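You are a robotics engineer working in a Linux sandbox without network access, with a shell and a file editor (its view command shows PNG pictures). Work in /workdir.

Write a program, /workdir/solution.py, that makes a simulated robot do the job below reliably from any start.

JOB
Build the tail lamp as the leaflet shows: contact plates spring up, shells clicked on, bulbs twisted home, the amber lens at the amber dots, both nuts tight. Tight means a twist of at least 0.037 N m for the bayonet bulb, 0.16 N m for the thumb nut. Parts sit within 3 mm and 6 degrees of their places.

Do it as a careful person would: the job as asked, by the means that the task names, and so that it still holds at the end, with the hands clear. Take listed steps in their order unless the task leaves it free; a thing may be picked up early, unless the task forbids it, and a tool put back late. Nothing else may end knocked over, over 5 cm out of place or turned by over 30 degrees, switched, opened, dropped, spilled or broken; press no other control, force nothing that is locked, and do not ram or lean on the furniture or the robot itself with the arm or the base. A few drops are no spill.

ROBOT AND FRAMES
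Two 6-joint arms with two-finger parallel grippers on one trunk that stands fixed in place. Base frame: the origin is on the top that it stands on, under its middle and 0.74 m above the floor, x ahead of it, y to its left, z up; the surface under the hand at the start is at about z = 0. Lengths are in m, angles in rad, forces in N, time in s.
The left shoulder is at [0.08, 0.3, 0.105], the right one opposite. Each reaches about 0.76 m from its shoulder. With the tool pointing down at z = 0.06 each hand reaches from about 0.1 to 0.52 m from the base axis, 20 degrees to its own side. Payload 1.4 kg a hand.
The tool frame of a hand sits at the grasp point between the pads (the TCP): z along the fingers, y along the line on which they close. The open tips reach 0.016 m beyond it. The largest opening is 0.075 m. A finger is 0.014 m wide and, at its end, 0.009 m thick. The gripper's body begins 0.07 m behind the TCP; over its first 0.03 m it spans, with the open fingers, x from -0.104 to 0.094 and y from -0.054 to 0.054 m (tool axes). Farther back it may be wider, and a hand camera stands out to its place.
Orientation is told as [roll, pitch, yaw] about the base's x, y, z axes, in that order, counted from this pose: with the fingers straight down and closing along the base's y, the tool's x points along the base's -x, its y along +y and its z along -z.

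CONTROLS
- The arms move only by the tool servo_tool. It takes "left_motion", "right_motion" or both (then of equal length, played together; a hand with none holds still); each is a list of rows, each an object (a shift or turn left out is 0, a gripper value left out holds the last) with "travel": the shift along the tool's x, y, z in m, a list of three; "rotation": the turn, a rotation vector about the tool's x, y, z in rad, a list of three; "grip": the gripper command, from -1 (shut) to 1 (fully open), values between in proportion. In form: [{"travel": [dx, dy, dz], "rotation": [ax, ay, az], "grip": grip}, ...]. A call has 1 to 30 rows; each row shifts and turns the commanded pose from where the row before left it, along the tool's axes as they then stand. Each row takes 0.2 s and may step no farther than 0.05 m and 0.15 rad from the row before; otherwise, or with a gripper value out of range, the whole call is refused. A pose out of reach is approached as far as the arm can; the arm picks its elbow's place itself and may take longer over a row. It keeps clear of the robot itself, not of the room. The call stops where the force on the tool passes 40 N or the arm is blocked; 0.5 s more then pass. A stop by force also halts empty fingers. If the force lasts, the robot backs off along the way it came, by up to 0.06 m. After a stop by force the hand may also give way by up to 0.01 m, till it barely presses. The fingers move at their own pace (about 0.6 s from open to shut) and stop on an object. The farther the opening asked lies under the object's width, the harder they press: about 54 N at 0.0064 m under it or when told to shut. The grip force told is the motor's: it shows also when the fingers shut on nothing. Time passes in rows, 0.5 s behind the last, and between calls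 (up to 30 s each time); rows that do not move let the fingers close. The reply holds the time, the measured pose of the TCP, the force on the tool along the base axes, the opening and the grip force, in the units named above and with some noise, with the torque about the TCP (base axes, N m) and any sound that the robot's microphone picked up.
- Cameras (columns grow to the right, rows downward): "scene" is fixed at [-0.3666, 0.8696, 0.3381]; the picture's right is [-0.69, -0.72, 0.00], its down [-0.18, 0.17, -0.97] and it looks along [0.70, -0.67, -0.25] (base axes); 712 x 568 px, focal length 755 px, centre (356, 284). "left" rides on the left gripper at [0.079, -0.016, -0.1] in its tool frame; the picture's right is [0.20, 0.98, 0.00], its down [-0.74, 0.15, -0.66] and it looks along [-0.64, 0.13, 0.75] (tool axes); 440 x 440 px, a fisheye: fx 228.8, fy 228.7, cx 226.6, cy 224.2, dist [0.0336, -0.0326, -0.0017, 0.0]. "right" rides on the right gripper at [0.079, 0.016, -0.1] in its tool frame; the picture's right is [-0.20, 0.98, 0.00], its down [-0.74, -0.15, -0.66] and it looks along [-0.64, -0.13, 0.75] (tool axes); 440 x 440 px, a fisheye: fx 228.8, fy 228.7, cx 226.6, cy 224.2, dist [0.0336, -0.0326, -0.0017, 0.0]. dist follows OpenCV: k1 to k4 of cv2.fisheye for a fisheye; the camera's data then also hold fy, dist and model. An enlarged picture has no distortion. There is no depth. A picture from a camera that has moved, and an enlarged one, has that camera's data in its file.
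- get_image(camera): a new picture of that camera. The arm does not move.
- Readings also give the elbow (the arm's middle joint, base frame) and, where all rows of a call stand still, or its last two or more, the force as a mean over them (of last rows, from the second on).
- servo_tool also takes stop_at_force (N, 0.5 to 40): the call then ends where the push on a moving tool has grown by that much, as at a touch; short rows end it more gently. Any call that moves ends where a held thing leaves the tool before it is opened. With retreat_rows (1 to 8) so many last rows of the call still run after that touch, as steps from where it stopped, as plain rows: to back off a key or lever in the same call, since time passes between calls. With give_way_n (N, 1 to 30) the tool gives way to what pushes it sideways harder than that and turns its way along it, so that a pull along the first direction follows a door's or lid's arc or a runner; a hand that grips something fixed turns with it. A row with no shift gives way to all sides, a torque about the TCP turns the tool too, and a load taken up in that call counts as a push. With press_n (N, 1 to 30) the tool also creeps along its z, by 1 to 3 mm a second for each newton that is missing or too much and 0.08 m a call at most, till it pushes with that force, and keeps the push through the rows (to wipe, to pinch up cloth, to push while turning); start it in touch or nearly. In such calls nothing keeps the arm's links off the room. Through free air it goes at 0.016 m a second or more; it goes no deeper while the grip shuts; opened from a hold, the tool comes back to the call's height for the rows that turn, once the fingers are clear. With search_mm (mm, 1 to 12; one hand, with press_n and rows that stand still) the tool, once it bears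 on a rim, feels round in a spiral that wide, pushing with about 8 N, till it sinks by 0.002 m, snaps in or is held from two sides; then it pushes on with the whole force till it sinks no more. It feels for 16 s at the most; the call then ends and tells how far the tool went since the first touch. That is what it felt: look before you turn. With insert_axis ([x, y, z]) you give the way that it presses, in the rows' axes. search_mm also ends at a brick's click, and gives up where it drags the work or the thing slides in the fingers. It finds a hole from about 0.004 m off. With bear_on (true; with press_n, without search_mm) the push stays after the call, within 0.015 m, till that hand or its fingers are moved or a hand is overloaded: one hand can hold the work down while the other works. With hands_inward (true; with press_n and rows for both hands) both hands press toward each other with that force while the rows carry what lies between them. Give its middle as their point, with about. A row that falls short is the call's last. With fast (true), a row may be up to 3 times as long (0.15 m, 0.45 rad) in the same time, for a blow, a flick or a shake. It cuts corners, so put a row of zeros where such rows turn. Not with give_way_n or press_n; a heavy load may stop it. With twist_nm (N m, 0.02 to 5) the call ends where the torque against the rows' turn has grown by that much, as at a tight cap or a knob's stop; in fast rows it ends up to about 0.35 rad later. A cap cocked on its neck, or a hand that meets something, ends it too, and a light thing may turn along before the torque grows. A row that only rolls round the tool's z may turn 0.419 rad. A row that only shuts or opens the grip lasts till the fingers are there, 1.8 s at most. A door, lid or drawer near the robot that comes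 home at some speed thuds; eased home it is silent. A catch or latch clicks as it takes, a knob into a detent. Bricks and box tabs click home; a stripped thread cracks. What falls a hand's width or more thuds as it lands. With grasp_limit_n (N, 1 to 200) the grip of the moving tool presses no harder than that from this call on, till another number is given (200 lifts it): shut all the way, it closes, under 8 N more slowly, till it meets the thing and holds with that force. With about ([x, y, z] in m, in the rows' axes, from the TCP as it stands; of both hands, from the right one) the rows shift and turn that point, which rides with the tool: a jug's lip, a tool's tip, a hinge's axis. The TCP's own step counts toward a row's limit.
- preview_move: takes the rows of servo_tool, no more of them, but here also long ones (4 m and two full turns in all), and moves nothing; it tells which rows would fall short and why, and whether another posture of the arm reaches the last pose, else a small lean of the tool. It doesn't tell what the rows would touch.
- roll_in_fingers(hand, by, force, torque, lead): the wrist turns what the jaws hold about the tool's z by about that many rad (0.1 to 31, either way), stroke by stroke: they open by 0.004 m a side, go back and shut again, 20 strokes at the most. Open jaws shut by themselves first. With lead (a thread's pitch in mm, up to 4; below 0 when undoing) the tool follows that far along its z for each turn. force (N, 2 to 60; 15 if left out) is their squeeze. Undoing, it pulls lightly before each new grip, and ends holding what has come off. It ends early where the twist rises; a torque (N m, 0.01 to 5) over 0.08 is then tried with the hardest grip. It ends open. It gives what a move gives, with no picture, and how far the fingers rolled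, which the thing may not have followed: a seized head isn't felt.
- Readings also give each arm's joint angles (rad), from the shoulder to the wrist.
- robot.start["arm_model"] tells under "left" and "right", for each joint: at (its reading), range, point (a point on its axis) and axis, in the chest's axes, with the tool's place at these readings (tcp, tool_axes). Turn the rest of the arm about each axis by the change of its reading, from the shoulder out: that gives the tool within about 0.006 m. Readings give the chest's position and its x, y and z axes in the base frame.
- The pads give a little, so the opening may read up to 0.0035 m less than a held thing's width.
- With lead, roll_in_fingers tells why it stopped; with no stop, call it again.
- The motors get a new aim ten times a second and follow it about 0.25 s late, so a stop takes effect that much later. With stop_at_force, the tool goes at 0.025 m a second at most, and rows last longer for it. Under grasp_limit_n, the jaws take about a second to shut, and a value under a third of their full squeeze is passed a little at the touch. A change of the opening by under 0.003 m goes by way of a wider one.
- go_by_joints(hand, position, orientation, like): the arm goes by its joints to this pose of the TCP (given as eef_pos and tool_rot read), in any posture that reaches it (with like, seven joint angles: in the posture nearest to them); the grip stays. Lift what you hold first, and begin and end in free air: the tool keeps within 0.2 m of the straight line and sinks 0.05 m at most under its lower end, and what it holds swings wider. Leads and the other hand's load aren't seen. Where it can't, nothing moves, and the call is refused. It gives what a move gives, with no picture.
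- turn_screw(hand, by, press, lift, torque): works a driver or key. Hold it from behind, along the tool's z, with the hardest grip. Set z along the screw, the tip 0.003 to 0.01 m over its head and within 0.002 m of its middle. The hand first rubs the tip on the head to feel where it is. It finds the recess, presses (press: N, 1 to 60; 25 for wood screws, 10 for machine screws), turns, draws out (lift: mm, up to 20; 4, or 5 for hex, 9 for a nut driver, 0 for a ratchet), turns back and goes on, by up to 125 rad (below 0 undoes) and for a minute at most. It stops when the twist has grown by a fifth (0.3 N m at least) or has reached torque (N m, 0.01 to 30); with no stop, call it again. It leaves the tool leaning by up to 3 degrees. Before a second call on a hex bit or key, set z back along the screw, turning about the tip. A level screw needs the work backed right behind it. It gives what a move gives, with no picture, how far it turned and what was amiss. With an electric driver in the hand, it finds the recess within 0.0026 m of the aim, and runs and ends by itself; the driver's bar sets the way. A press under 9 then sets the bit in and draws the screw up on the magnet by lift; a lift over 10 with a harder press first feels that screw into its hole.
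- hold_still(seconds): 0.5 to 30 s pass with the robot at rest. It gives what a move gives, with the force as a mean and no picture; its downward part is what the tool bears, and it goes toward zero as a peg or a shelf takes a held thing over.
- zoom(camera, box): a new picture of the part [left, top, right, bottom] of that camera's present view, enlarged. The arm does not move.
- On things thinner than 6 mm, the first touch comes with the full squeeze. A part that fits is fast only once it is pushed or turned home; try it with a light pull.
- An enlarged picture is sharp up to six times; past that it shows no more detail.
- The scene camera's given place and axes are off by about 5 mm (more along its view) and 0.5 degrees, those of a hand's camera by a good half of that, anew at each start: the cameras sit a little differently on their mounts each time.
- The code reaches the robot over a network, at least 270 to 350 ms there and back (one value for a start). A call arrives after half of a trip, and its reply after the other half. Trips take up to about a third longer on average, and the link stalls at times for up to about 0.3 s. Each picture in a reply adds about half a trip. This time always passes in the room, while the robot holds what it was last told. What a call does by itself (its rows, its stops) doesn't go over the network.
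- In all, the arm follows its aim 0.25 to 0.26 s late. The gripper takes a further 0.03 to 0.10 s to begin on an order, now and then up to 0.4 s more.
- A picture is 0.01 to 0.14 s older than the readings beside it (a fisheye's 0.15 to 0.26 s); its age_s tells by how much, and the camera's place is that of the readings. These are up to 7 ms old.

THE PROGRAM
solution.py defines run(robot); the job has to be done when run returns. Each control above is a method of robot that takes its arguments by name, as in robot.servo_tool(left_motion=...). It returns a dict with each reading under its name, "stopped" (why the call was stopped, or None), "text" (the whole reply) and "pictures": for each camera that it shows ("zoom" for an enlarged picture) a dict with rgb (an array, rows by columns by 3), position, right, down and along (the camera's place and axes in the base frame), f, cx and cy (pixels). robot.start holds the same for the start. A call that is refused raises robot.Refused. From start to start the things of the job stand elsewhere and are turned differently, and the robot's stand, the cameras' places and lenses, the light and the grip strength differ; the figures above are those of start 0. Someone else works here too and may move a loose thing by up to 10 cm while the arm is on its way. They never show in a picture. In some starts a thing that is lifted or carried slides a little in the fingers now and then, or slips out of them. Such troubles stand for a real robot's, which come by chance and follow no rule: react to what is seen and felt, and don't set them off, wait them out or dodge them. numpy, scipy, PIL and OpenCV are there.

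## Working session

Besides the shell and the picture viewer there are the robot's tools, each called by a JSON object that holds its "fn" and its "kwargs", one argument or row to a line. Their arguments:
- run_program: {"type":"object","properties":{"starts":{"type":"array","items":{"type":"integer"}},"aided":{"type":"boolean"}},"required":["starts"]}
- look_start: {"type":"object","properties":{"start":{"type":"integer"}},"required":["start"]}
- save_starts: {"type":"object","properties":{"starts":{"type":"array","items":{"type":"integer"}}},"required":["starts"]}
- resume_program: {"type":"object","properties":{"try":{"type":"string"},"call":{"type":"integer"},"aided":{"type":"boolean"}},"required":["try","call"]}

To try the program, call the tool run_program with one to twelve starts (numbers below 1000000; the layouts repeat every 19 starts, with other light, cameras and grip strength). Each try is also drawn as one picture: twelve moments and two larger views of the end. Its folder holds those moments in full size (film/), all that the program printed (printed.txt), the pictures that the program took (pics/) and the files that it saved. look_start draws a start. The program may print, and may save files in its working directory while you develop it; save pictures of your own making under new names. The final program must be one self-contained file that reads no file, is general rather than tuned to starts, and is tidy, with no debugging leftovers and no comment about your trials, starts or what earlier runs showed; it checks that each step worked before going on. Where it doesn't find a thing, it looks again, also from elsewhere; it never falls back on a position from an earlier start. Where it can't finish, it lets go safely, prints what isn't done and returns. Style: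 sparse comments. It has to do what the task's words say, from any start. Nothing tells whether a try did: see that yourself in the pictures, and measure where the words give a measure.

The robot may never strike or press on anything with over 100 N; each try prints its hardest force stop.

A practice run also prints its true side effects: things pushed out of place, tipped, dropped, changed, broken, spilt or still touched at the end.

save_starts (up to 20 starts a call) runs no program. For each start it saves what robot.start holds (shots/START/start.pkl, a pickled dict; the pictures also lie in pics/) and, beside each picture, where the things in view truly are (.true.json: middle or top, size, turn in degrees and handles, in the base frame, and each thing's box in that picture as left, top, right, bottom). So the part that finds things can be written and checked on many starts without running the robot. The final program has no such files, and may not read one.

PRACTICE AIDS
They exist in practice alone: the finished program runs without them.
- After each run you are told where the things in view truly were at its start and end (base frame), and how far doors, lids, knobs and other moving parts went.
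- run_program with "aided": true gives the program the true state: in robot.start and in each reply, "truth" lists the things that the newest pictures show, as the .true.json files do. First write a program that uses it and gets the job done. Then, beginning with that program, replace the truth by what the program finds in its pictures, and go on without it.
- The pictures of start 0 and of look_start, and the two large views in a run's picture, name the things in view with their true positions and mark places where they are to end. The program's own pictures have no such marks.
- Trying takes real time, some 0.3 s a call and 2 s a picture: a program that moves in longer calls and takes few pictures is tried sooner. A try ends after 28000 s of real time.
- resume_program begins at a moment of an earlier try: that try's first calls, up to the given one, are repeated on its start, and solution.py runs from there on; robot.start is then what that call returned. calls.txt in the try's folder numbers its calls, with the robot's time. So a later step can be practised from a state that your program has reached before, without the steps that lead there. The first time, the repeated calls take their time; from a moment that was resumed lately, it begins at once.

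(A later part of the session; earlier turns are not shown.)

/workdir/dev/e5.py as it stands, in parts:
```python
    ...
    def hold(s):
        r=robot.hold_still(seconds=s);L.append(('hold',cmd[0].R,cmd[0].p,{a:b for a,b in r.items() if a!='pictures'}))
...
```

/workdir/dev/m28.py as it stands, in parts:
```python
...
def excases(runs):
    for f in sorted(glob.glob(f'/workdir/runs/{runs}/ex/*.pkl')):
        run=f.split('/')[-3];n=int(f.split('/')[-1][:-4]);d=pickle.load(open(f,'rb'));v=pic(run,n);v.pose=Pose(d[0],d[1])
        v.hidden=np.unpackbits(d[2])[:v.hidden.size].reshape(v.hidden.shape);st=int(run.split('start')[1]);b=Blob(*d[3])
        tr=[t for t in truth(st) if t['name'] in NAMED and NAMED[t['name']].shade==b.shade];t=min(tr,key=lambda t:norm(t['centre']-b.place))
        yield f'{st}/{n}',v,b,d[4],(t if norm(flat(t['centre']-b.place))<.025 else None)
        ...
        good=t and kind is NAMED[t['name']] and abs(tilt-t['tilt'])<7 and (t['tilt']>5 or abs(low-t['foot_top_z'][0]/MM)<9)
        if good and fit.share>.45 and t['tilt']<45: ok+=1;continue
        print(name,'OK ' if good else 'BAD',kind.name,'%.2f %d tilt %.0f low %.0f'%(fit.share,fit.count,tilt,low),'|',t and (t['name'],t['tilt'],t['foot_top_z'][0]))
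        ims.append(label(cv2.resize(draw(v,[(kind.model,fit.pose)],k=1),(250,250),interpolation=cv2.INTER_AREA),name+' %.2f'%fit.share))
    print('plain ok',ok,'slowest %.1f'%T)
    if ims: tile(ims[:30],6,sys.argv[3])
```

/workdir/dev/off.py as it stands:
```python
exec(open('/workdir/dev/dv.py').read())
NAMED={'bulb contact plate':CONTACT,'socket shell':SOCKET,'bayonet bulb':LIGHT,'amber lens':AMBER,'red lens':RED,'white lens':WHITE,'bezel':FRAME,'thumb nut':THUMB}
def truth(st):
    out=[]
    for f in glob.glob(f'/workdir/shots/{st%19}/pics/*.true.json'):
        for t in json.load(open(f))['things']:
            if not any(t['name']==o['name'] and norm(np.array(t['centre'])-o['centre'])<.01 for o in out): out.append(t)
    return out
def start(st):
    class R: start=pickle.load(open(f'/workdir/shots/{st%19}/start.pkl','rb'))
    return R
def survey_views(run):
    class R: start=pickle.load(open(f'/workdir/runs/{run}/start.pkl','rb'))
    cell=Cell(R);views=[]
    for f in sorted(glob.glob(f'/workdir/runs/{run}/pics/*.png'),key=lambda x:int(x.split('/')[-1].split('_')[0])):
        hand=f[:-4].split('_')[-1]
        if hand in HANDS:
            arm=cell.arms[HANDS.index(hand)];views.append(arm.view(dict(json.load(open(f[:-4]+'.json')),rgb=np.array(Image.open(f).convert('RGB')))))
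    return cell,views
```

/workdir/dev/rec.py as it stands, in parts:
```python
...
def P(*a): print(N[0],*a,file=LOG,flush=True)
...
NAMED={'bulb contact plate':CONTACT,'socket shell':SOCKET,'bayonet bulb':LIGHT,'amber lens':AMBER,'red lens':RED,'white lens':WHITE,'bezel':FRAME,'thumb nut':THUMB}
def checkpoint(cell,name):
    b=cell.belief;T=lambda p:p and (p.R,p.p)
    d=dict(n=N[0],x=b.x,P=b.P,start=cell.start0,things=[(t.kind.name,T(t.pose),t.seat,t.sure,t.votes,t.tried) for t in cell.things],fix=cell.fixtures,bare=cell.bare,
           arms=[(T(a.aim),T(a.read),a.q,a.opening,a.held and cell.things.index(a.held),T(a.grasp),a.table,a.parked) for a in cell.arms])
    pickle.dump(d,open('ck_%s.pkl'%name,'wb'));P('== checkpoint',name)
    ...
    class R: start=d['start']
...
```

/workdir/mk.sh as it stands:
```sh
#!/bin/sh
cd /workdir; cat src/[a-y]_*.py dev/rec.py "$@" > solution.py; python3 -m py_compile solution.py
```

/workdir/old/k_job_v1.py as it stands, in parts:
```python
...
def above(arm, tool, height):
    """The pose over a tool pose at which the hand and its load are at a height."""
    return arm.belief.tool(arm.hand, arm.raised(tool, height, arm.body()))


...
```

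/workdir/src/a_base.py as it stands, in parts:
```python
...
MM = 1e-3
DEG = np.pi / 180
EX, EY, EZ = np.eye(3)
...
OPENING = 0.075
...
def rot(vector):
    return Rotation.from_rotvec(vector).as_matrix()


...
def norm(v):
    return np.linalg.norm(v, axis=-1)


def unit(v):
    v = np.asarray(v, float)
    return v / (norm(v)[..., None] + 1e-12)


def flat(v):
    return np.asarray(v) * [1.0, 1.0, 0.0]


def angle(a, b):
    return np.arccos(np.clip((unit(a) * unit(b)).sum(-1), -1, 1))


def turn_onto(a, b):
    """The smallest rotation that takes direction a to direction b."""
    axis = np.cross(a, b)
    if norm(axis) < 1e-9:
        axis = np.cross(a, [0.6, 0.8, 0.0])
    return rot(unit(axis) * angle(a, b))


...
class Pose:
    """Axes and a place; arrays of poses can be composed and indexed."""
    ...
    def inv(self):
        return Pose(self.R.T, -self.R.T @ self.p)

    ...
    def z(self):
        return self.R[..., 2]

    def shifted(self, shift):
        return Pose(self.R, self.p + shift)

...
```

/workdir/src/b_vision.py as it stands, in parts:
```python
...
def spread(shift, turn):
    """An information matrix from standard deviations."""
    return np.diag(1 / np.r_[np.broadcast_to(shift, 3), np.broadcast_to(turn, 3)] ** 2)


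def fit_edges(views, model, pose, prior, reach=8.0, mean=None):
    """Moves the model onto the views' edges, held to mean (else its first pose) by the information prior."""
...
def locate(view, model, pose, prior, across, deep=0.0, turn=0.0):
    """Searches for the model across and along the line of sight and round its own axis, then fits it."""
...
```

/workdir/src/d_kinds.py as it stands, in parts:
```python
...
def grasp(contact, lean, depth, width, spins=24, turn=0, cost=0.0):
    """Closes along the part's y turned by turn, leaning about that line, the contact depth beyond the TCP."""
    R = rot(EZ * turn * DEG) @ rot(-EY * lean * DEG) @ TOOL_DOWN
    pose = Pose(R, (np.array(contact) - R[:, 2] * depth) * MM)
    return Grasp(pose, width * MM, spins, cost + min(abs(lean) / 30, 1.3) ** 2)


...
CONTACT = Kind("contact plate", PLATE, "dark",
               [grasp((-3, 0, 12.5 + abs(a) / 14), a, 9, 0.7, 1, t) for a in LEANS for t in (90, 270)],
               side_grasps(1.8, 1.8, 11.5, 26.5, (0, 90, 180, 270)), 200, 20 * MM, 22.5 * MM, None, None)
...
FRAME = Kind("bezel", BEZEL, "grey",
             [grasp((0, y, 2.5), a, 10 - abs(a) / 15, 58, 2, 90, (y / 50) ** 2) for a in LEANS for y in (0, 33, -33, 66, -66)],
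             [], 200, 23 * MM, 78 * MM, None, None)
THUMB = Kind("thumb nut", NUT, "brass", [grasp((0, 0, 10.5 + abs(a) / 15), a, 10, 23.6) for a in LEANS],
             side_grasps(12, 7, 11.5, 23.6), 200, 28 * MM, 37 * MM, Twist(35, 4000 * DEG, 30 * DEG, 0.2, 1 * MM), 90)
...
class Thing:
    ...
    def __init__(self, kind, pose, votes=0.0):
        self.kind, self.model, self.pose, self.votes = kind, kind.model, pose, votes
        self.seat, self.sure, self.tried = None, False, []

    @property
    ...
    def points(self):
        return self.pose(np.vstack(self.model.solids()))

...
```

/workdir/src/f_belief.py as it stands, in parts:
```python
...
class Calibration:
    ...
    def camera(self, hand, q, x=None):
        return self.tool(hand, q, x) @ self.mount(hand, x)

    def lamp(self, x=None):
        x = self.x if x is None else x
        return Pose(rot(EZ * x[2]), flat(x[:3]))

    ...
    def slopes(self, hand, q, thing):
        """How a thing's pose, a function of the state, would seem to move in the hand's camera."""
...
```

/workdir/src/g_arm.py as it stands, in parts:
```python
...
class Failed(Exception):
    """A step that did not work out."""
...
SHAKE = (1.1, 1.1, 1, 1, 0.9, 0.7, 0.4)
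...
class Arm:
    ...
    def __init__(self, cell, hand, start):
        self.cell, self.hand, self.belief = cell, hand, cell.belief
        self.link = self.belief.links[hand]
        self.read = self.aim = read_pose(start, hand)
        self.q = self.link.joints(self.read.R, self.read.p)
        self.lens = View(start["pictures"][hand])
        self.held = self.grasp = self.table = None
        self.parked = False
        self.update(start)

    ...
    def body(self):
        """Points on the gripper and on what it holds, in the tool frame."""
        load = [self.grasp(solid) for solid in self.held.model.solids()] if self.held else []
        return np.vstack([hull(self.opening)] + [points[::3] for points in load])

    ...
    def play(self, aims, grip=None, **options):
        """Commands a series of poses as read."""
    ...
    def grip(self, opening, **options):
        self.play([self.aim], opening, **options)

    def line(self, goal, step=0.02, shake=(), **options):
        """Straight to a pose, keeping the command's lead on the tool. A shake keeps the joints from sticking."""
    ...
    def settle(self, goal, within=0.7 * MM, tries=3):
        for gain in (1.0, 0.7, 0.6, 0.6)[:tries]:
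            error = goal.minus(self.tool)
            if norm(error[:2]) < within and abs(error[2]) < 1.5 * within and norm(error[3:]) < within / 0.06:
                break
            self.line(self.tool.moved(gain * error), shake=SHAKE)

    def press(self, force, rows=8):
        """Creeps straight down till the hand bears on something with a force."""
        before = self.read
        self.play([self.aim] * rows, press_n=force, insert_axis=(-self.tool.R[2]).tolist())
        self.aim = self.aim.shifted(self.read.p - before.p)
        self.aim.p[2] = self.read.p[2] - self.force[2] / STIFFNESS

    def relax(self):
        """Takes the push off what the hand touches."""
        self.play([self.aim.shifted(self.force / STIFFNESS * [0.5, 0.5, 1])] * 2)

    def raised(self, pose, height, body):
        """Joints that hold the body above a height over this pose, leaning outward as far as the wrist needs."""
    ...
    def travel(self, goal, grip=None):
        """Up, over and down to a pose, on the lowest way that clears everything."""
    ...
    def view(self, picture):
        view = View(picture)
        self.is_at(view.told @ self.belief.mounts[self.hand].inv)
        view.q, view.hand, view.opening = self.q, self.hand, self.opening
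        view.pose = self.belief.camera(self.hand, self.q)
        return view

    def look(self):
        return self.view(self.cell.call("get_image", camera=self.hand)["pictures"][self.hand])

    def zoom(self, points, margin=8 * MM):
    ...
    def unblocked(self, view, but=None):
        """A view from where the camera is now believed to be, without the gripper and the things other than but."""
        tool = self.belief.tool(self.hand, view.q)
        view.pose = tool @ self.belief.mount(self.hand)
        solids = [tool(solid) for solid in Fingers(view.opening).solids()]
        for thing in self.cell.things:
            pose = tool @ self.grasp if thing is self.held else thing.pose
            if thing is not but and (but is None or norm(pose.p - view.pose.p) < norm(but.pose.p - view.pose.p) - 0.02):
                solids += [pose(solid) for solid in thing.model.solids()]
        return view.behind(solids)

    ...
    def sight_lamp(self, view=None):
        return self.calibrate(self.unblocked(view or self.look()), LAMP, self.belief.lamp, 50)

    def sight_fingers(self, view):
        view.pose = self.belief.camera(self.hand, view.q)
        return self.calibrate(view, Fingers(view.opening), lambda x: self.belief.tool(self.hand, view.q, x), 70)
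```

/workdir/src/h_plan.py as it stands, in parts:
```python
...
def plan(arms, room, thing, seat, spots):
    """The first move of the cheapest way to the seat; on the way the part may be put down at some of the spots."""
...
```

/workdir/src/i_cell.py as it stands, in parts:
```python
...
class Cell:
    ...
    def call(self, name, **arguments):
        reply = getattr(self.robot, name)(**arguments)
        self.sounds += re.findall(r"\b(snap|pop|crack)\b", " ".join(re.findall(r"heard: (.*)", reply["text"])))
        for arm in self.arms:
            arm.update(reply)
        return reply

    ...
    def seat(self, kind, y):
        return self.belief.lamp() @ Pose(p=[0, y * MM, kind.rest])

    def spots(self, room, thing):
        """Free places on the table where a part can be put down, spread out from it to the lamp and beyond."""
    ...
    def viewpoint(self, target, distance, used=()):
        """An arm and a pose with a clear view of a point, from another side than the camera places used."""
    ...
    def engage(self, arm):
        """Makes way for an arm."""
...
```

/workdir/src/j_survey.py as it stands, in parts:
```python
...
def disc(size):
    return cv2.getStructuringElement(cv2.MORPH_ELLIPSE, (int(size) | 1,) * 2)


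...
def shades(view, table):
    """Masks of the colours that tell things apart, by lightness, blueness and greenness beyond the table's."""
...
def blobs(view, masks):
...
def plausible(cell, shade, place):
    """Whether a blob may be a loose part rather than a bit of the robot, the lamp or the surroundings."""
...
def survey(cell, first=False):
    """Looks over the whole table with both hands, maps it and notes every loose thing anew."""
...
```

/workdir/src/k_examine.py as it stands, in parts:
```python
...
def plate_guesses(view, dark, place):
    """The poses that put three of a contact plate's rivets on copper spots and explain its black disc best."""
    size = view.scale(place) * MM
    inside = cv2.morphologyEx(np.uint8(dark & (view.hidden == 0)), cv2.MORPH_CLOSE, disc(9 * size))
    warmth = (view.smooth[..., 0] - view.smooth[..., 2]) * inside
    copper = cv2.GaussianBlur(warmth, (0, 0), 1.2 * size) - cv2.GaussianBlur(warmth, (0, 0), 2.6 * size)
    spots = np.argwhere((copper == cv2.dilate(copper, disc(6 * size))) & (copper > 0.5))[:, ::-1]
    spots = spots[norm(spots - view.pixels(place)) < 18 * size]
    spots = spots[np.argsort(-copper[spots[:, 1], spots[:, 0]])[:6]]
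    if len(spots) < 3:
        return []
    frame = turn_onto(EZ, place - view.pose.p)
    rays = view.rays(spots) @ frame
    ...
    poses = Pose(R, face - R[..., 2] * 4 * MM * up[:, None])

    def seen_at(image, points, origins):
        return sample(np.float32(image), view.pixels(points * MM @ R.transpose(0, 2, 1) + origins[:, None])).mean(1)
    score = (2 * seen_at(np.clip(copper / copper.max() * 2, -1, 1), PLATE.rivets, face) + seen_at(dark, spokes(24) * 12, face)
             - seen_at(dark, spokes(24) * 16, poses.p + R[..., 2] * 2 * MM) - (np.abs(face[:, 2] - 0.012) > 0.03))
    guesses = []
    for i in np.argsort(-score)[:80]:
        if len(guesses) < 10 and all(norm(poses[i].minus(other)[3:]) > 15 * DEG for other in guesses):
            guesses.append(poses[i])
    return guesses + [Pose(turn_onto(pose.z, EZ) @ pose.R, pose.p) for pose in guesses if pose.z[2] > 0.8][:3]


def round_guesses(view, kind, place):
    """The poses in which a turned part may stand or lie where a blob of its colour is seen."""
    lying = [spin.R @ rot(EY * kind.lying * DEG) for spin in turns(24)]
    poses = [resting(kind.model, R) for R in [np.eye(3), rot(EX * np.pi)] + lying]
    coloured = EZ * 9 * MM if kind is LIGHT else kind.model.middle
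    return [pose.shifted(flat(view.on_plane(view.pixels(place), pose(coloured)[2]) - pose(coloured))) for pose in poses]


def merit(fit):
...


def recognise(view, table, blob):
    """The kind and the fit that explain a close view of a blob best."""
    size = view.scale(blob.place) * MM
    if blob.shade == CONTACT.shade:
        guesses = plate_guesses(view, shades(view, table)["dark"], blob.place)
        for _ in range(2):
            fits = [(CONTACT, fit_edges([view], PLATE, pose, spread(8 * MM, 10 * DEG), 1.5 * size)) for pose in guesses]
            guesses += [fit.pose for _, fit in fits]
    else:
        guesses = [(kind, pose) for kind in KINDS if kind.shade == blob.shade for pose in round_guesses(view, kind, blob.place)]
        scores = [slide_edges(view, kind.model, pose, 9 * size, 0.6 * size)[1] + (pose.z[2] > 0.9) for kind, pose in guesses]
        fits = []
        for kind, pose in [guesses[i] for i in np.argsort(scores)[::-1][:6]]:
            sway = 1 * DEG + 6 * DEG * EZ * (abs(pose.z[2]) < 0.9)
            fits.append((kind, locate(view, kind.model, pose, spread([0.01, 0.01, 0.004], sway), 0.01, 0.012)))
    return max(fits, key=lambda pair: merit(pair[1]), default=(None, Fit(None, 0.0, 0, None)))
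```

View /tmp/a.png

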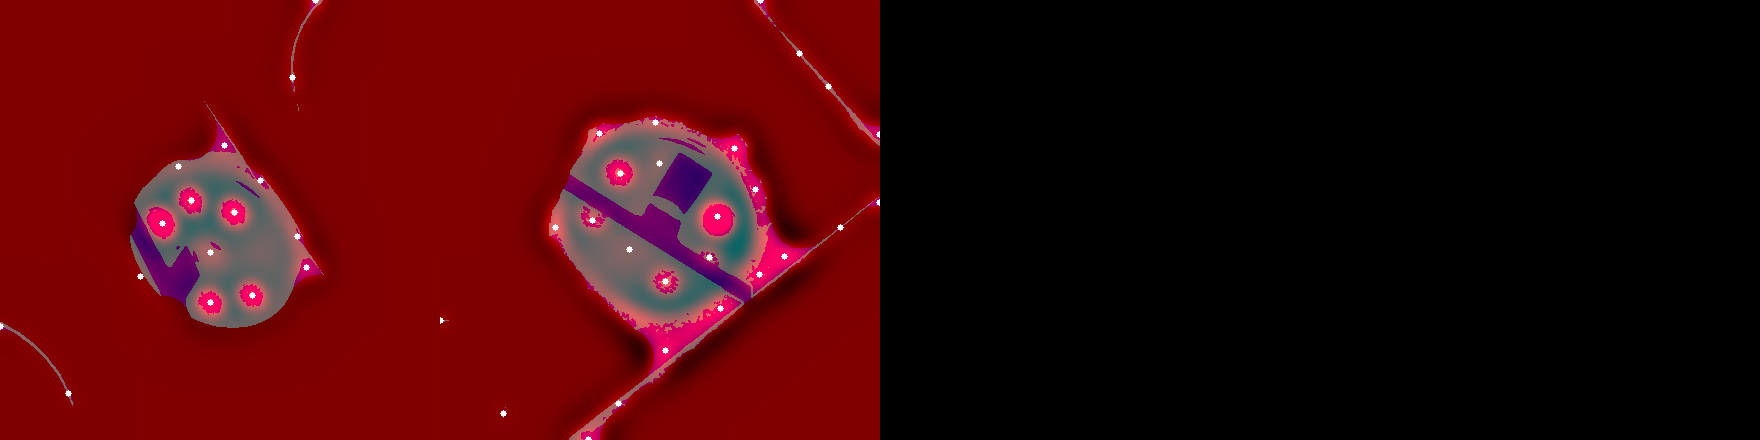

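```bash
cd /workdir; python3 - <<'EOF'
p='src/k_examine.py';s=open(p).read()
s=s.replace('''    inside = cv2.morphologyEx(np.uint8(dark & (view.hidden == 0)), cv2.MORPH_CLOSE, disc(9 * size))
''','''    inside = cv2.morphologyEx(np.uint8(dark & (view.hidden == 0)), cv2.MORPH_OPEN, disc(1.5 * size))
    inside = cv2.erode(cv2.dilate(inside, disc(9 * size)), disc(11 * size))
''')
s=s.replace("> 15 * DEG for other","> 10 * DEG for other").replace("len(guesses) < 10","len(guesses) < 14").replace("            guesses += [fit.pose for _, fit in fits]\n","            guesses = [fit.pose for _, fit in sorted(fits, key=lambda pair: -merit(pair[1]))[:6]]\n")
open(p,'w').write(s)
p='dev/m28.py';s=open(p).read()
s=s.replace("        if good and fit.share>.45","        if good: S.append(fit.share)\n        if good and fit.share>.45").replace("ok=0;","ok=0;S=[];").replace("print('plain ok',ok,","print('plain ok',ok,np.sort(S)[:12],")
open(p,'w').write(s)
EOF
(python3 dev/m28.py '020_start1*' dark /tmp/a.png > /tmp/o1 2>&1 & python3 dev/m28.py '020_start[02-9]*' dark /tmp/b.png > /tmp/o2 2>&1; wait); cat /tmp/o1 /tmp/o2 | grep -v " OK " | cut -c1-130
```

```text
1/50 BAD contact plate 0.22 53 tilt 130 low 16 | None
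plain ok 31 [0.63 0.64 0.65 0.65 0.67 0.67 0.67 0.68 0.69 0.69 0.69 0.7 ] slowest 2.4
0/60 BAD contact plate 0.13 23 tilt 135 low 3 | None
plain ok 25 [0.59 0.62 0.63 0.64 0.64 0.65 0.65 0.66 0.66 0.66 0.68 0.69] slowest 2.4
```

```bash
cd /workdir; cat > /tmp/t.py <<'EOF'
__name__='x';exec(open('/workdir/dev/m28.py').read())
import collections
E=collections.defaultdict(list)
for name,v,b,table,t in excases('020*'):
    if not t or t['tilt']>3: continue
    kind=NAMED[t['name']];m=kind.model;c=np.array(t['centre']);foot=t['foot_top_z'][0]
    if kind is CONTACT: fit=recognise(v,table,b)[1]
    else:
        pose=round_guesses(v,kind,b.place)[0]
        fit=locate(v,m,pose,spread(.02,1.5*DEG),.01,.012)
        fit=fit_edges([v],m,fit.pose,spread(.02,1.5*DEG),5)
    e=fit.pose.p-[c[0],c[1],foot];s=unit(c-v.pose.p)
    E[kind.name].append(np.r_[e@s/norm(c-v.pose.p)*100,e/MM,(e-s*(e@s))/MM,fit.share])
for k,e in E.items(): e=np.array(e);print(k,len(e),'median',np.median(e,0),'\n    mad',1.48*np.median(abs(e-np.median(e,0)),0))
EOF
python3 /tmp/t.py
```

```text
thumb nut 44 median [ 2.16  2.29 -2.06 -2.81  0.34 -2.24  0.84  0.81] 
    mad [ 3.15 10.34  7.06  3.53  9.57  5.59  3.76  0.02]
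bulb 61 median [-0.3   3.8  -1.12  2.35  4.85 -1.47  2.72  0.85] 
    mad [ 1.96 10.71  5.84  3.59  9.57  5.79  2.88  0.05]
socket shell 35 median [-0.34 -3.84  4.8   0.6  -2.94  5.08 -0.06  0.9 ] 
    mad [ 2.86 12.27  6.27  2.24 12.03  6.8   5.46  0.02]
contact plate 47 median [ 0.96 -7.11  2.67 -1.42 -7.11  2.59  0.63  0.73] 
    mad [ 2.34 10.64  3.06  1.82 10.44  3.91  3.87  0.05]
amber lens 12 median [-1.81 -1.56  5.58  3.24  0.67  6.15  0.35  0.75] 
    mad [ 2.1  11.94  6.97  2.12  7.35  7.03  3.75  0.05]
white lens 12 median [-2.9  -3.02  6.41  4.49 -2.28  7.14  0.85  0.7 ] 
    mad [ 2.   10.08  7.88  1.49  7.81  9.65  2.89  0.05]
red lens 11 median [-0.45 -4.27  4.04  2.64 -4.2   6.69  2.46  0.82] 
    mad [ 3.3  15.08  8.56  1.81 12.03  8.77  3.42  0.02]
```

```bash
cd /workdir
python3 - <<'EOF'
p='src/k_examine.py';s=open(p).read()
s+='''

def sight_thing(arm, thing, across, least=0.45):
    """Looks closely at a thing that lies where it is believed, give or take across, and corrects its pose."""
    view = arm.unblocked(arm.zoom(thing.points, across + 4 * MM), thing)
    doubt = arm.belief.doubt(arm.belief.slopes(arm.hand, view.q, lambda x: thing.pose))
    tilt = (0.5 if thing.pose.z[2] > 0.999 else 3) * DEG
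    spin = (0.5 if isinstance(thing.model, Round) and thing.upright else 6) * DEG
    doubt += np.diag([across, across, 1.5 * MM, tilt, tilt, spin]) ** 2
    fit = locate(view, thing.model, thing.pose, np.linalg.inv(doubt), across, 2 * np.sqrt(doubt[2, 2]))
    if fit.share > least:
        thing.pose = fit.pose
    return fit.share > least


def sight_held(arm, across, least=0.4):
    """Measures how the held thing sits in the fingers."""
    thing = arm.held
    thing.pose = arm.tool @ arm.grasp
    view = arm.unblocked(arm.zoom(thing.points, across + 4 * MM), thing)
    tool = arm.belief.tool(arm.hand, view.q)
    axes = np.kron(np.eye(2), tool.R)
    prior = axes @ spread([across / 2, 0.7 * MM, across / 2], [1.5 * DEG, 4 * DEG, 1.5 * DEG]) @ axes.T
    fit = locate(view, thing.model, tool @ arm.grasp, prior, across, across)
    if fit.share > least:
        arm.grasp, thing.pose = tool.inv @ fit.pose, fit.pose
    return fit.share > least


def unclaimed_blobs(cell, arm, view, thing):
    """Blobs of a thing's colour near where it was that are no other thing's, the nearest first."""
    def claimed(blob):
        gap = min(norm(flat(blob.place - thing.middle)), 0.03)
        return any(norm(flat(blob.place - other.middle)) < gap for other in cell.things
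                   if other.kind.shade == blob.shade and other is not thing)
    found = [blob for blob in blobs(view, shades(view, arm.table)) if blob.shade == thing.kind.shade
             and norm(blob.place - thing.middle) < 0.14 and plausible(cell, blob.shade, blob.place) and not claimed(blob)]
    return sorted(found, key=lambda blob: norm(blob.place - thing.middle))


def examine(cell, thing):
    """Looks at a thing, from several sides if need be, till its kind and pose are sure; forgets it if they are not."""
    used, thing.sure = [], False
    for _ in range(3 if thing.votes > 0.4 else 1):
        arm, tool = cell.viewpoint(thing.middle, 0.08, used)
        cell.engage(arm)
        arm.travel(tool, OPENING)
        used.append(arm.belief.camera(arm.hand, arm.q).p)
        if thing.kind is FRAME:
            thing.sure = sight_thing(arm, thing, 0.03, 0.55)
        else:
            for blob in unclaimed_blobs(cell, arm, arm.unblocked(arm.look(), thing), thing)[:2]:
                view = arm.zoom(blob.place[None], np.hypot(thing.model.radius, thing.model.height / 2) + 0.012)
                kind, fit = recognise(arm.unblocked(view, thing), arm.table, blob)
                if fit.share > 0.5:
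                    thing.kind, thing.pose, thing.sure = kind, fit.pose, True
                    break
        if thing.sure:
            if angle(thing.pose.z, EZ) < 6 * DEG:
                thing.pose.R = turn_onto(thing.pose.z, EZ) @ thing.pose.R
            thing.votes = 1.0
            return
    cell.things.remove(thing)
'''
open(p,'w').write(s)
p='src/d_kinds.py';s=open(p).read()
s=s.replace("""        self.kind, self.model, self.pose, self.votes = kind, kind.model, pose, votes
        self.seat, self.sure, self.tried = None, False, []
""","""        self.kind, self.pose, self.votes = kind, pose, votes
        self.seat, self.sure, self.tried = None, False, []

    @property
    def model(self):
        return self.kind.model
""")
open(p,'w').write(s)
p='src/g_arm.py';s=open(p).read()
s=s.replace("""            if thing is not but and (but is None or norm(pose.p - view.pose.p) < norm(but.pose.p - view.pose.p) - 0.02):
""","""            nearer = but is None or norm(pose.p - view.pose.p) < norm(but.pose.p - view.pose.p) - 0.02
            if thing.sure and thing is not but and nearer:
""")
open(p,'w').write(s)
EOF
cat > src/l_handle.py <<'EOF'


# ---------------------------------------------------------------- handling parts

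def above(arm, tool, height):
    """The pose over a tool pose at which the hand and its load are at a height."""
    return arm.belief.tool(arm.hand, arm.raised(tool, height, arm.body()))


def take(cell, thing, move):
    arm, name = move.arm, thing.kind.name
    cell.engage(arm)
    thing.tried.append((arm.hand, (thing.pose @ move.hold).R))
    arm.travel(above(arm, thing.pose @ move.hold, thing.points[:, 2].max() + 0.015), move.opening)
    if not sight_thing(arm, thing, 15 * MM):
        raise Failed(f"the {name} is not where it was")
    tool = thing.pose @ move.hold
    up = unit(EZ - tool.R[:, 1] * tool.R[2, 1])
    arm.line(tool.shifted(up * (10 * MM + max(thing.points[:, 2].max() - tool(EZ * 0.016)[2] - 0.015, 0))), shake=SHAKE)
    if not sight_thing(arm, thing, 5 * MM):
        raise Failed(f"the {name} is not where it was")
    tool = thing.pose @ move.hold
    arm.line(tool.shifted(up * 2 * MM), 6 * MM, shake=SHAKE[2:])
    arm.settle(tool, 1.2 * MM, 2)
    arm.grip(0, grasp_limit_n=thing.kind.squeeze)
    if abs(arm.opening + 1.5 * MM - move.grasp.width) > 4 * MM:
        raise Failed(f"the fingers missed the {name}")
    arm.held, arm.grasp = thing, move.hold.inv
    arm.line(arm.tool.shifted(EZ * 0.02), 8 * MM)
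    if not sight_held(arm, 5 * MM):
        raise Failed(f"the {name} is not in the hand")
    thing.tried = []


def let_go(arm):
    """Opens the hand a little and lifts it clear of what it held."""
    thing = arm.held
    thing.pose, arm.held = arm.tool @ arm.grasp, None
    arm.grip(min(arm.opening + 14 * MM, OPENING))
    arm.line(above(arm, arm.tool, thing.points[:, 2].max() + 0.012), 0.01)


def put_down(arm, goal):
    thing = arm.held
    arm.travel(goal.shifted(EZ * 0.02) @ arm.grasp.inv)
    sight_held(arm, 4 * MM)
    arm.line(goal.shifted(EZ * 4 * MM) @ arm.grasp.inv, 6 * MM, shake=SHAKE[2:])
    arm.press(3)
    arm.relax()
    let_go(arm)
    thing.sure = False


class Seat:
    """The place of the part in a hand, turned as planned."""

    def __init__(self, arm, y, goal):
        self.arm, self.y, self.kind = arm, y, arm.held.kind
        self.spin = Pose(arm.belief.lamp().R.T @ goal.R)

    def tool(self, height=0.0, turn=0.0):
        """The tool's pose with the part at a height over its place, turned clockwise."""
        return self.arm.cell.seat(self.kind, self.y) @ self.spin @ Pose(rot(-EZ * turn), EZ * height) @ self.arm.grasp.inv

    def offset(self):
        return self.arm.tool(self.arm.grasp.p) - self.arm.cell.seat(self.kind, self.y).p

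    def look(self):
        self.arm.sight_lamp()
        if not sight_held(self.arm, 3 * MM):
            sight_held(self.arm, 10 * MM)

    def hover(self):
        arm, rise = self.arm, self.kind.entry - self.kind.rest
        arm.travel(above(arm, self.tool(), self.kind.entry + 0.012))
        self.look()
        arm.line(self.tool(rise + 4 * MM), shake=SHAKE)
        self.look()
        arm.settle(self.tool(rise + 3 * MM), 0.6 * MM)

    def lower(self, height):
        self.arm.line(self.tool(height), 3 * MM, shake=(0.8, 0.6, 0.3))
EOF
cat > dev/xlib.py <<'EOF'
def begin(robot):
    cell=Cell(robot);cell.start0={k:v for k,v in robot.start.items() if k!='truth'}
    for arm in cell.arms: arm.sight_fingers(arm.view(robot.start['pictures'][arm.hand]))
    survey(cell,True);checkpoint(cell,'survey');return cell
def loose(cell,kind,y=0): return sorted([t for t in cell.things if t.kind is kind and t.seat is None and t.votes>.4],key=lambda t:norm(t.middle-cell.seat(kind,y).p))
def fetch(cell,kind,y):
    while True:
        t=loose(cell,kind,y)[0]
        if not t.sure: examine(cell,t);continue
        room=cell.room(t);m=plan(cell.arms,room,t,cell.seat(kind,y),cell.spots(room,t));P('move',kind.name,round(m.cost,1),m.arm.hand,m.final,int(angle(m.hold.z,-EZ)/DEG))
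        try: take(cell,t,m)
        except Failed as e: P('FAILED',e);t.sure=False;m.arm.held=None;m.arm.grip(m.opening);continue
        if m.final: return Seat(m.arm,y,m.goal)
        put_down(m.arm,m.goal)
def T(seat,tag=''):
    arm=seat.arm;r=arm.cell.call('get_image',camera=arm.hand);tr=r.get('truth') or []
    if isinstance(tr,dict): tr=tr['things']
    b=[t for t in tr if 'back' in t['name']]
    if b: T.back=np.array(b[0]['centre'])*[1,1,0]
    s=getattr(T,'back',arm.cell.belief.lamp().p)+[0,seat.y*MM,0]
    P('   TRUE',tag,'est',seat.offset()*1000 if arm.held else '',[(t['name'].split()[-1],*np.round((np.array(t['centre'])-s)*1000).astype(int).tolist()[:2],round(t['foot_top_z'][0]*1000),t['yaw'],t['tilt']) for t in tr if norm((np.array(t['centre'])-s)[:2])<.025 and 'back' not in t['name']],'back',b and (b[0]['centre'],b[0]['yaw']),'tq',arm.torque[2])
def nudge(arm,d,rows=3,**k):
    return arm.play([arm.aim.shifted(np.array(d)*MM*(i+1)/rows) for i in range(rows)]+[arm.aim.shifted(np.array(d)*MM)]*2,**k)
def done(seat):
    t=seat.arm.held;seat.arm.relax();let_go(seat.arm);t.seat=seat.y;t.pose=seat.arm.cell.seat(t.kind,seat.y)@seat.spin;T(seat,'left')
EOF
cat > dev/x13.py <<'EOF'
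def run(robot):
    cell=begin(robot)
    s=fetch(cell,FRAME,0);arm=s.arm;s.hover();T(s,'hover')
    s.lower(.017);s.look();arm.settle(s.tool(.017),.5*MM);T(s,'17');s.lower(.002);T(s,'2');arm.press(4);T(s,'pressed');done(s);checkpoint(cell,'bezel')
    s=fetch(cell,THUMB,-125);arm=s.arm;s.hover();T(s,'hover');checkpoint(cell,'nuthover')
    s.lower(.009);T(s,'entry');arm.press(4);T(s,'pressed');checkpoint(cell,'nutpressed')
    h=s.offset()[2]
    for i in range(1,9):
        arm.line(s.tool(h,i*20*DEG));T(s,'turn%d'%(i*20))
    checkpoint(cell,'nutturned');arm.grip(.036);T(s,'open')
EOF
./mk.sh dev/xlib.py dev/x13.py
```

```text
(no output)
```

{"fn": "run_program", "kwargs": {
  "starts": [12,0,2,6],
  "aided": true
}}

```text
start 12: the program ran to its end; ended at 249 s after 126 calls; force stops 0; side effects: none; picture: runs/021_start12/film.png
truly, at the start (base frame, m): bulb contact plate middle [0.31, 0.156, 0.007], turned -74.0 degrees; bulb contact plate middle [0.204, 0.115, 0.007], turned -71.0 degrees; bulb contact plate middle [0.247, -0.059, 0.007], turned 132.0 degrees; amber lens middle [0.478, -0.062, 0.031], turned 63.0 degrees; red lens middle [0.491, 0.249, 0.031], turned 111.0 degrees; white lens middle [0.459, 0.03, 0.031], turned -15.0 degrees; bezel middle [0.493, -0.535, 0.017], turned -90.0 degrees; socket shell middle [0.372, 0.262, 0.017], turned 43.0 degrees; bayonet bulb middle [0.224, -0.294, 0.019], turned -67.0 degrees; socket shell middle [0.372, 0.146, 0.017], turned 67.0 degrees; bayonet bulb middle [0.236, -0.445, 0.024], turned 94.0 degrees; socket shell middle [0.378, 0.035, 0.017], turned 118.0 degrees; bayonet bulb middle [0.076, -0.471, 0.019], turned 151.0 degrees; thumb nut middle [0.404, -0.409, 0.008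], turned -3.0 degrees; thumb nut middle [0.313, -0.481, 0.008], turned -180.0 degrees; tail lamp back middle [0.36, -0.2, 0.022], turned -90.0 degrees
truly, at the end (base frame, m): bulb contact plate middle [0.31, 0.156, 0.007], turned -74.0 degrees; bulb contact plate middle [0.204, 0.115, 0.007], turned -71.0 degrees; bulb contact plate middle [0.247, -0.059, 0.007], turned 132.0 degrees; amber lens middle [0.478, -0.062, 0.031], turned 63.0 degrees; red lens middle [0.491, 0.249, 0.031], turned 111.0 degrees; white lens middle [0.459, 0.03, 0.031], turned -15.0 degrees; bezel middle [0.405, -0.195, 0.022], turned -78.0 degrees; socket shell middle [0.372, 0.262, 0.017], turned 43.0 degrees; bayonet bulb middle [0.224, -0.294, 0.019], turned -67.0 degrees; socket shell middle [0.372, 0.146, 0.017], turned 67.0 degrees; bayonet bulb middle [0.236, -0.445, 0.024], turned 94.0 degrees; socket shell middle [0.378, 0.035, 0.017], turned 118.0 degrees; bayonet bulb middle [0.076, -0.471, 0.019], turned 151.0 degrees; thumb nut middle [0.361, -0.325, 0.041], turned -64.0 degrees; thumb nut middle [0.313, -0.481, 0.008], turned -180.0 degrees; tail lamp back middle [0.36, -0.2, 0.022], turned -90.0 degrees

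start 0: the program crashed; ended at 211 s after 97 calls; force stops 0; side effects: tail nut0 is still touched; picture: runs/021_start0/film.png
truly, at the start (base frame, m): bulb contact plate middle [0.184, 0.472, 0.007], turned -44.0 degrees; bulb contact plate middle [0.248, 0.349, 0.005], turned -129.0 degrees; bulb contact plate middle [0.294, 0.288, 0.007], turned -5.0 degrees; amber lens middle [0.454, 0.332, 0.031], turned -6.0 degrees; red lens middle [0.483, 0.508, 0.031], turned -117.0 degrees; white lens middle [0.429, 0.416, 0.031], turned 76.0 degrees; bezel middle [0.477, -0.223, 0.017], turned -88.0 degrees; socket shell middle [0.278, 0.412, 0.017], turned 23.0 degrees; bayonet bulb middle [0.167, -0.104, 0.019], turned -55.0 degrees; socket shell middle [0.343, 0.442, 0.017], turned -81.0 degrees; bayonet bulb middle [0.128, -0.18, 0.019], turned -162.0 degrees; socket shell middle [0.476, 0.184, 0.017], turned 81.0 degrees; bayonet bulb middle [0.302, -0.2, 0.019], turned -12.0 degrees; thumb nut middle [0.365, -0.101, 0.008], turned 166.0 degrees; thumb nut middle [0.394, -0.252, 0.008], turned 85.0 degrees; bezel rest middle [0.477, -0.223, 0.007], turned -88.0 degrees
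truly, at the end (base frame, m): bulb contact plate middle [0.184, 0.472, 0.007], turned -44.0 degrees; bulb contact plate middle [0.248, 0.349, 0.005], turned -129.0 degrees; bulb contact plate middle [0.294, 0.288, 0.007], turned -5.0 degrees; amber lens middle [0.454, 0.332, 0.031], turned -6.0 degrees; red lens middle [0.483, 0.508, 0.031], turned -117.0 degrees; white lens middle [0.429, 0.416, 0.031], turned 76.0 degrees; bezel middle [0.412, 0.107, 0.014], turned -88.0 degrees; socket shell middle [0.278, 0.412, 0.017], turned 23.0 degrees; bayonet bulb middle [0.167, -0.104, 0.019], turned -55.0 degrees; socket shell middle [0.343, 0.442, 0.017], turned -81.0 degrees; bayonet bulb middle [0.128, -0.18, 0.019], turned -162.0 degrees; socket shell middle [0.476, 0.184, 0.017], turned 81.0 degrees; bayonet bulb middle [0.302, -0.2, 0.019], turned -12.0 degrees; thumb nut middle [0.346, -0.015, 0.083], turned -6.0 degrees; thumb nut middle [0.394, -0.252, 0.008], turned 85.0 degrees; tail lamp back middle [0.36, 0.1, 0.022], turned -90.0 degrees
Traceback (most recent call last):
  File "solution.py", line 1712, in run
    s=fetch(cell,THUMB,-125);arm=s.arm;s.hover();T(s,'hover');checkpoint(cell,'nuthover')
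                                       ~~~~~~~^^
  File "solution.py", line 1633, in hover
    arm.travel(above(arm, self.tool(), self.kind.entry + 0.012))
    ~~~~~~~~~~^^^^^^^^^^^^^^^^^^^^^^^^^^^^^^^^^^^^^^^^^^^^^^^^^^
  File "solution.py", line 900, in travel
    self.follow(max(routes, key=lambda r: r[:3])[3], grip)
    ~~~~~~~~~~~^^^^^^^^^^^^^^^^^^^^^^^^^^^^^^^^^^^^^^^^^^^
  File "solution.py", line 911, in follow
    self.play(aims, grip)
    ~~~~~~~~~^^^^^^^^^^^^
  File "solution.py", line 830, in play
    raise Failed(f"the {self.hand} hand did not get where it was sent")
<run_path>.Failed: the right hand did not get where it was sent

start 2: the program ran to its end; ended at 248 s after 127 calls; force stops 0; side effects: none; picture: runs/021_start2/film.png
truly, at the start (base frame, m): bulb contact plate middle [0.161, 0.04, 0.007], turned 96.0 degrees; bulb contact plate middle [0.157, -0.033, 0.025], turned -130.0 degrees; bulb contact plate middle [0.25, -0.104, 0.007], turned 55.0 degrees; amber lens middle [0.44, -0.09, 0.031], turned 47.0 degrees; red lens middle [0.444, 0.18, 0.031], turned -174.0 degrees; white lens middle [0.586, 0.008, 0.031], turned -113.0 degrees; bezel middle [0.479, -0.64, 0.017], turned -96.0 degrees; socket shell middle [0.292, -0.035, 0.017], turned 1.0 degrees; bayonet bulb middle [0.186, -0.418, 0.019], turned 14.0 degrees; socket shell middle [0.372, 0.0, 0.017], turned -95.0 degrees; bayonet bulb middle [0.143, -0.504, 0.019], turned -91.0 degrees; socket shell middle [0.24, -0.197, 0.017], turned 46.0 degrees; bayonet bulb middle [0.315, -0.584, 0.019], turned 60.0 degrees; thumb nut middle [0.239, -0.425, 0.008], turned -136.0 degrees; thumb nut middle [0.386, -0.603, 0.008], turned -16.0 degrees; bulb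 block middle [0.26, -0.575, 0.009], turned -90.0 degrees
truly, at the end (base frame, m): bulb contact plate middle [0.161, 0.04, 0.007], turned 96.0 degrees; bulb contact plate middle [0.157, -0.033, 0.025], turned -130.0 degrees; bulb contact plate middle [0.25, -0.104, 0.007], turned 55.0 degrees; amber lens middle [0.44, -0.09, 0.031], turned 47.0 degrees; red lens middle [0.444, 0.18, 0.031], turned -174.0 degrees; white lens middle [0.586, 0.008, 0.031], turned -113.0 degrees; bezel middle [0.361, -0.3, 0.026], turned -90.0 degrees; socket shell middle [0.292, -0.035, 0.017], turned 1.0 degrees; bayonet bulb middle [0.186, -0.418, 0.019], turned 14.0 degrees; socket shell middle [0.372, 0.0, 0.017], turned -95.0 degrees; bayonet bulb middle [0.143, -0.504, 0.019], turned -91.0 degrees; socket shell middle [0.24, -0.197, 0.017], turned 46.0 degrees; bayonet bulb middle [0.315, -0.584, 0.019], turned 60.0 degrees; thumb nut middle [0.361, -0.424, 0.041], turned 162.0 degrees; tail lamp back middle [0.36, -0.299, 0.022], turned -90.0 degrees; bulb block middle [0.26, -0.575, 0.009], turned -90.0 degrees

start 6: the program crashed; ended at 135 s after 58 calls; force stops 0; side effects: tail bezel is still touched; picture: runs/021_start6/film.png
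truly, at the start (base frame, m): bulb contact plate middle [0.122, 0.55, 0.007], turned -87.0 degrees; bulb contact plate middle [0.123, 0.464, 0.007], turned 7.0 degrees; bulb contact plate middle [0.144, 0.397, 0.007], turned 163.0 degrees; amber lens middle [0.424, 0.316, 0.031], turned -81.0 degrees; red lens middle [0.334, 0.694, 0.031], turned 61.0 degrees; white lens middle [0.421, 0.489, 0.031], turned 13.0 degrees; bezel middle [0.41, -0.123, 0.017], turned -77.0 degrees; socket shell middle [0.31, 0.617, 0.017], turned -95.0 degrees; bayonet bulb middle [0.25, 0.076, 0.019], turned 139.0 degrees; socket shell middle [0.338, 0.533, 0.017], turned 96.0 degrees; bayonet bulb middle [0.144, -0.033, 0.019], turned 159.0 degrees; socket shell middle [0.343, 0.427, 0.017], turned -136.0 degrees; bayonet bulb middle [0.099, 0.048, 0.019], turned 17.0 degrees; thumb nut middle [0.284, -0.013, 0.008], turned -36.0 degrees; thumb nut middle [0.278, -0.107, 0.008], turned 84.0 degrees; bezel rest middle [0.41, -0.123, 0.007], turned -77.0 degrees
truly, at the end (base frame, m): bulb contact plate middle [0.122, 0.55, 0.007], turned -87.0 degrees; bulb contact plate middle [0.123, 0.464, 0.007], turned 7.0 degrees; bulb contact plate middle [0.144, 0.397, 0.007], turned 163.0 degrees; amber lens middle [0.424, 0.316, 0.031], turned -81.0 degrees; red lens middle [0.334, 0.694, 0.031], turned 61.0 degrees; white lens middle [0.421, 0.489, 0.031], turned 13.0 degrees; bezel middle [0.334, 0.182, 0.089], turned 85.0 degrees; socket shell middle [0.31, 0.617, 0.017], turned -95.0 degrees; bayonet bulb middle [0.25, 0.076, 0.019], turned 139.0 degrees; socket shell middle [0.338, 0.533, 0.017], turned 96.0 degrees; bayonet bulb middle [0.144, -0.033, 0.019], turned 159.0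 degrees; socket shell middle [0.343, 0.427, 0.017], turned -136.0 degrees; bayonet bulb middle [0.099, 0.048, 0.019], turned 17.0 degrees; thumb nut middle [0.284, -0.013, 0.008], turned -36.0 degrees; thumb nut middle [0.278, -0.107, 0.008], turned 84.0 degrees; tail lamp back middle [0.31, 0.2, 0.022], turned -90.0 degrees
Traceback (most recent call last):
  File "solution.py", line 1710, in run
    s=fetch(cell,FRAME,0);arm=s.arm;s.hover();T(s,'hover')
                                    ~~~~~~~^^
  File "solution.py", line 1633, in hover
    arm.travel(above(arm, self.tool(), self.kind.entry + 0.012))
    ~~~~~~~~~~^^^^^^^^^^^^^^^^^^^^^^^^^^^^^^^^^^^^^^^^^^^^^^^^^^
  File "solution.py", line 900, in travel
    self.follow(max(routes, key=lambda r: r[:3])[3], grip)
    ~~~~~~~~~~~^^^^^^^^^^^^^^^^^^^^^^^^^^^^^^^^^^^^^^^^^^^
  File "solution.py", line 911, in follow
    self.play(aims, grip)
    ~~~~~~~~~^^^^^^^^^^^^
  File "solution.py", line 830, in play
    raise Failed(f"the {self.hand} hand did not get where it was sent")
<run_path>.Failed: the left hand did not get where it was sent
```

```bash
cd /workdir; cat > lg.sh <<'EOF'
#!/bin/sh
# lg.sh RUN FROM TO
awk -v a=${2:-0} -v b=${3:-99999} '$1>=a && $1<=b' runs/$1/log.txt | sed -e "s/, 'insert_axis.*]}/}/" -e "s/np.float[0-9]*//g; s/array//g; s/[(),']//g" -e 's/  */ /g' -e 's/\.0 / /g; s/\[ /[/g; s/servo //; s/\. / /g; s/\[stops so far.*//' | cut -c1-${W:-170}
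EOF
./lg.sh 021_start12 45 72; echo; W=330 ./lg.sh 021_start0 96; W=330 ./lg.sh 021_start6 56; echo; ./lg.sh 021_start2 | grep TRUE
```

```text
45 r 18 t104 [161.7 -413.2 135.1] F [3 -3 2] w74.8 
46 fit Bezel 0.95 288 [475 -553.4 20.9] d [-5 4.6 6.9 -1.6 -0.5 0.2]
46 == checkpoint survey
47 l 17 t113 [255.7 324.1 135.5] F [2 1 2] w74.9 
48 r 11 t117 [453.8 -556.9 102.8] F [-7 4 -2] w74.8 
49 fit Bezel 0.90 263 [477.8 -552.5 22 ] d [2.8 0.9 1.1 -0 0 -0.2]
49 move bezel 1.3 right True 20
50 r 7 t121 [474.8 -546.1 56.7] F [6 -4 1] w74.8 
51 fit Bezel 0.84 237 [477.7 -553.8 24.2] d [-0.1 -1.3 2.2 -1.3 -0.4 0 ]
52 r 8 t125 [479.1 -550.2 45 ] F [6 -4 1] w74.8 
53 fit Bezel 0.85 235 [476.7 -553 24.2] d [-1 0.8 -0.1 -0.4 -0 0 ]
54 r 7 t128 [477 -550.2 37 ] F [-4 2 -2] w74.8 
55 r 8 t130 [475.1 -548.6 33.1] F [6 -4 0] w74.8 
56 r 8 t133 [476.7 -550.2 36.5] F [-1 0 0] w74.8 
57 r 1 t135 [476.9 -550.1 37.4] F [10 -4 3] w56.7 {grasp_limit_n: 200} 
58 r 3 t136 [479 -551.9 56.3] F [-6 2 -3] w56.7 
59 fit Bezel 0.91 215 [478.3 -555 43.2] d [0.2 0.2 -2.9 0.6 -0 0 ]
60 r 17 t142 [366.7 -206.2 104.8] F [-5 -2 -3] w56.7 
61 fit Lamp 0.00 0 [359.4 -212.3 -0 ] d [0 0 0 0 0 0.]
62 fit Bezel 0.82 196 [365.1 -210.7 91.7] d [-0.1 -0 -0.3 -0.1 -0.4 0.1]
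63 r 8 t146 [357.2 -210.1 95 ] F [3 2 2] w56.7 
64 fit Lamp 1.00 38 [356.2 -212.6 -0.9] d [-3.1 -0.3 -0.9 -0.1 0.6 0.2]
65 fit Bezel 0.83 196 [357.4 -213.7 82 ] d [0.1 0 0.4 0.2 -0.4 -0.1]
66 r 8 t150 [360.6 -209.8 95.2] F [-4 -2 -3] w56.7 
67 r 8 t152 [359.4 -210.3 94.3] F [4 2 1] w56.7 
68 r 8 t155 [359.5 -209.5 94.7] F [0 0 0] w56.7 
69 TRUE hover est [-0.1 -0.1 58.3] [bezel 5 1 77 -90 1] back [0.36 -0.2 0.022] -90 tq -0.01
70 r 17 t160 [358.7 -209.8 53.9] F [-2 -1 -1] w56.7 
71 fit Lamp 1.00 31 [356.2 -212.7 -1.2] d [-3.1 -0.5 -1.2 -0.1 0.6 -0 ]
72 fit Bezel 0.75 176 [359.2 -213.1 40.7] d [0.2 0 0.1 -0.1 -0.1 0.1]

96 fit nut 0.89 85 [375.3 -86.1 7.9] d [0.2 -3 1 -2.8 0.6 -0 ]
97 r 30 t211 [347.8 -10.1 92.3] F [4 4 1] w22.1 [right hand out of reach approached as far as the arm can: row 27 row 27: joint 6 at its end 1 is at the shoulder; short by 0.004 m and 0.122 rad]
56 l 3 t127 [403.2 -122 46 ] F [1 0 -5] w56.9 
57 fit Bezel 0.73 168 [404.3 -126.1 39.8] d [0.3 -0.7 1.8 0.1 0.1 0.3]
58 l 30 t135 [333.1 181 97.7] F [4 -3 0] w56.9 [left hand out of reach approached as far as the arm can: row 29 row 29: joint 6 at its end 1 is at the shoulder; short by 0.008 m and 0.052 rad]

67 TRUE hover est [0 -0.5 57.9] [bezel 4 0 76 -90 1] back [0.36 -0.3 0.022] -90 tq -0.01
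74 TRUE 17 est [0.2 -0.3 17.3] [bezel 3 0 37 -90 0] back [0.36 -0.3 0.022] -90 tq -0.02
76 TRUE 2 est [-1.4 -1.3 5.3] [bezel 1 0 24 -90 1] back [0.36 -0.3 0.022] -90 tq -0.06
78 TRUE pressed est [-1.4 -1.4 5.2] [bezel 1 -1 23 -90 1] back [0.36 -0.3 0.022] -90 tq -0.07
82 TRUE left est [bezel 1 -1 23 -90 0] back [0.36 -0.3 0.022] -90 tq -0.01
105 TRUE hover est [0.1 0.1 12.3] [nut 1 -1 40 -37 4] back [0.36 -0.3 0.022] -90 tq -0.02
107 TRUE entry est [0.1 0.2 10.4] [nut 1 -1 38 -37 4] back [0.36 -0.3 0.022] -90 tq -0.03
109 TRUE pressed est [-1.2 0.7 5.3] [nut 0 0 34 -37 0] back [0.36 -0.301 0.022] -90 tq 0.06
111 TRUE turn20 est [-1.2 -0.5 5.4] [nut 0 0 34 -56 0] back [0.359 -0.301 0.023] -90 tq 0.12
113 TRUE turn40 est [-0.2 -1.1 5.9] [nut 0 0 34 -78 1] back [0.36 -0.301 0.023] -90 tq 0.06
115 TRUE turn60 est [0.5 0.1 5.7] [nut 0 0 34 -98 0] back [0.36 -0.301 0.022] -90 tq 0.06
117 TRUE turn80 est [0.4 -1.1 5.6] [nut 0 0 34 -118 0] back [0.36 -0.3 0.022] -90 tq 0.09
119 TRUE turn100 est [0.5 -1 5.5] [nut 0 0 34 -138 0] back [0.36 -0.3 0.022] -90 tq 0.07
121 TRUE turn120 est [0.5 -0.6 5.4] [nut 0 0 34 -158 0] back [0.36 -0.3 0.022] -90 tq 0.08
123 TRUE turn140 est [0.2 -0.3 5.2] [nut 0 0 34 -178 0] back [0.36 -0.3 0.023] -90 tq 0.08
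125 TRUE turn160 est [-0 -0 5.1] [nut 1 0 34 162 1] back [0.36 -0.299 0.023] -90 tq 0.09
127 TRUE open est [0.8 2.5 4 ] [nut 1 0 34 162 0] back [0.36 -0.299 0.022] -90 tq 0.07
```

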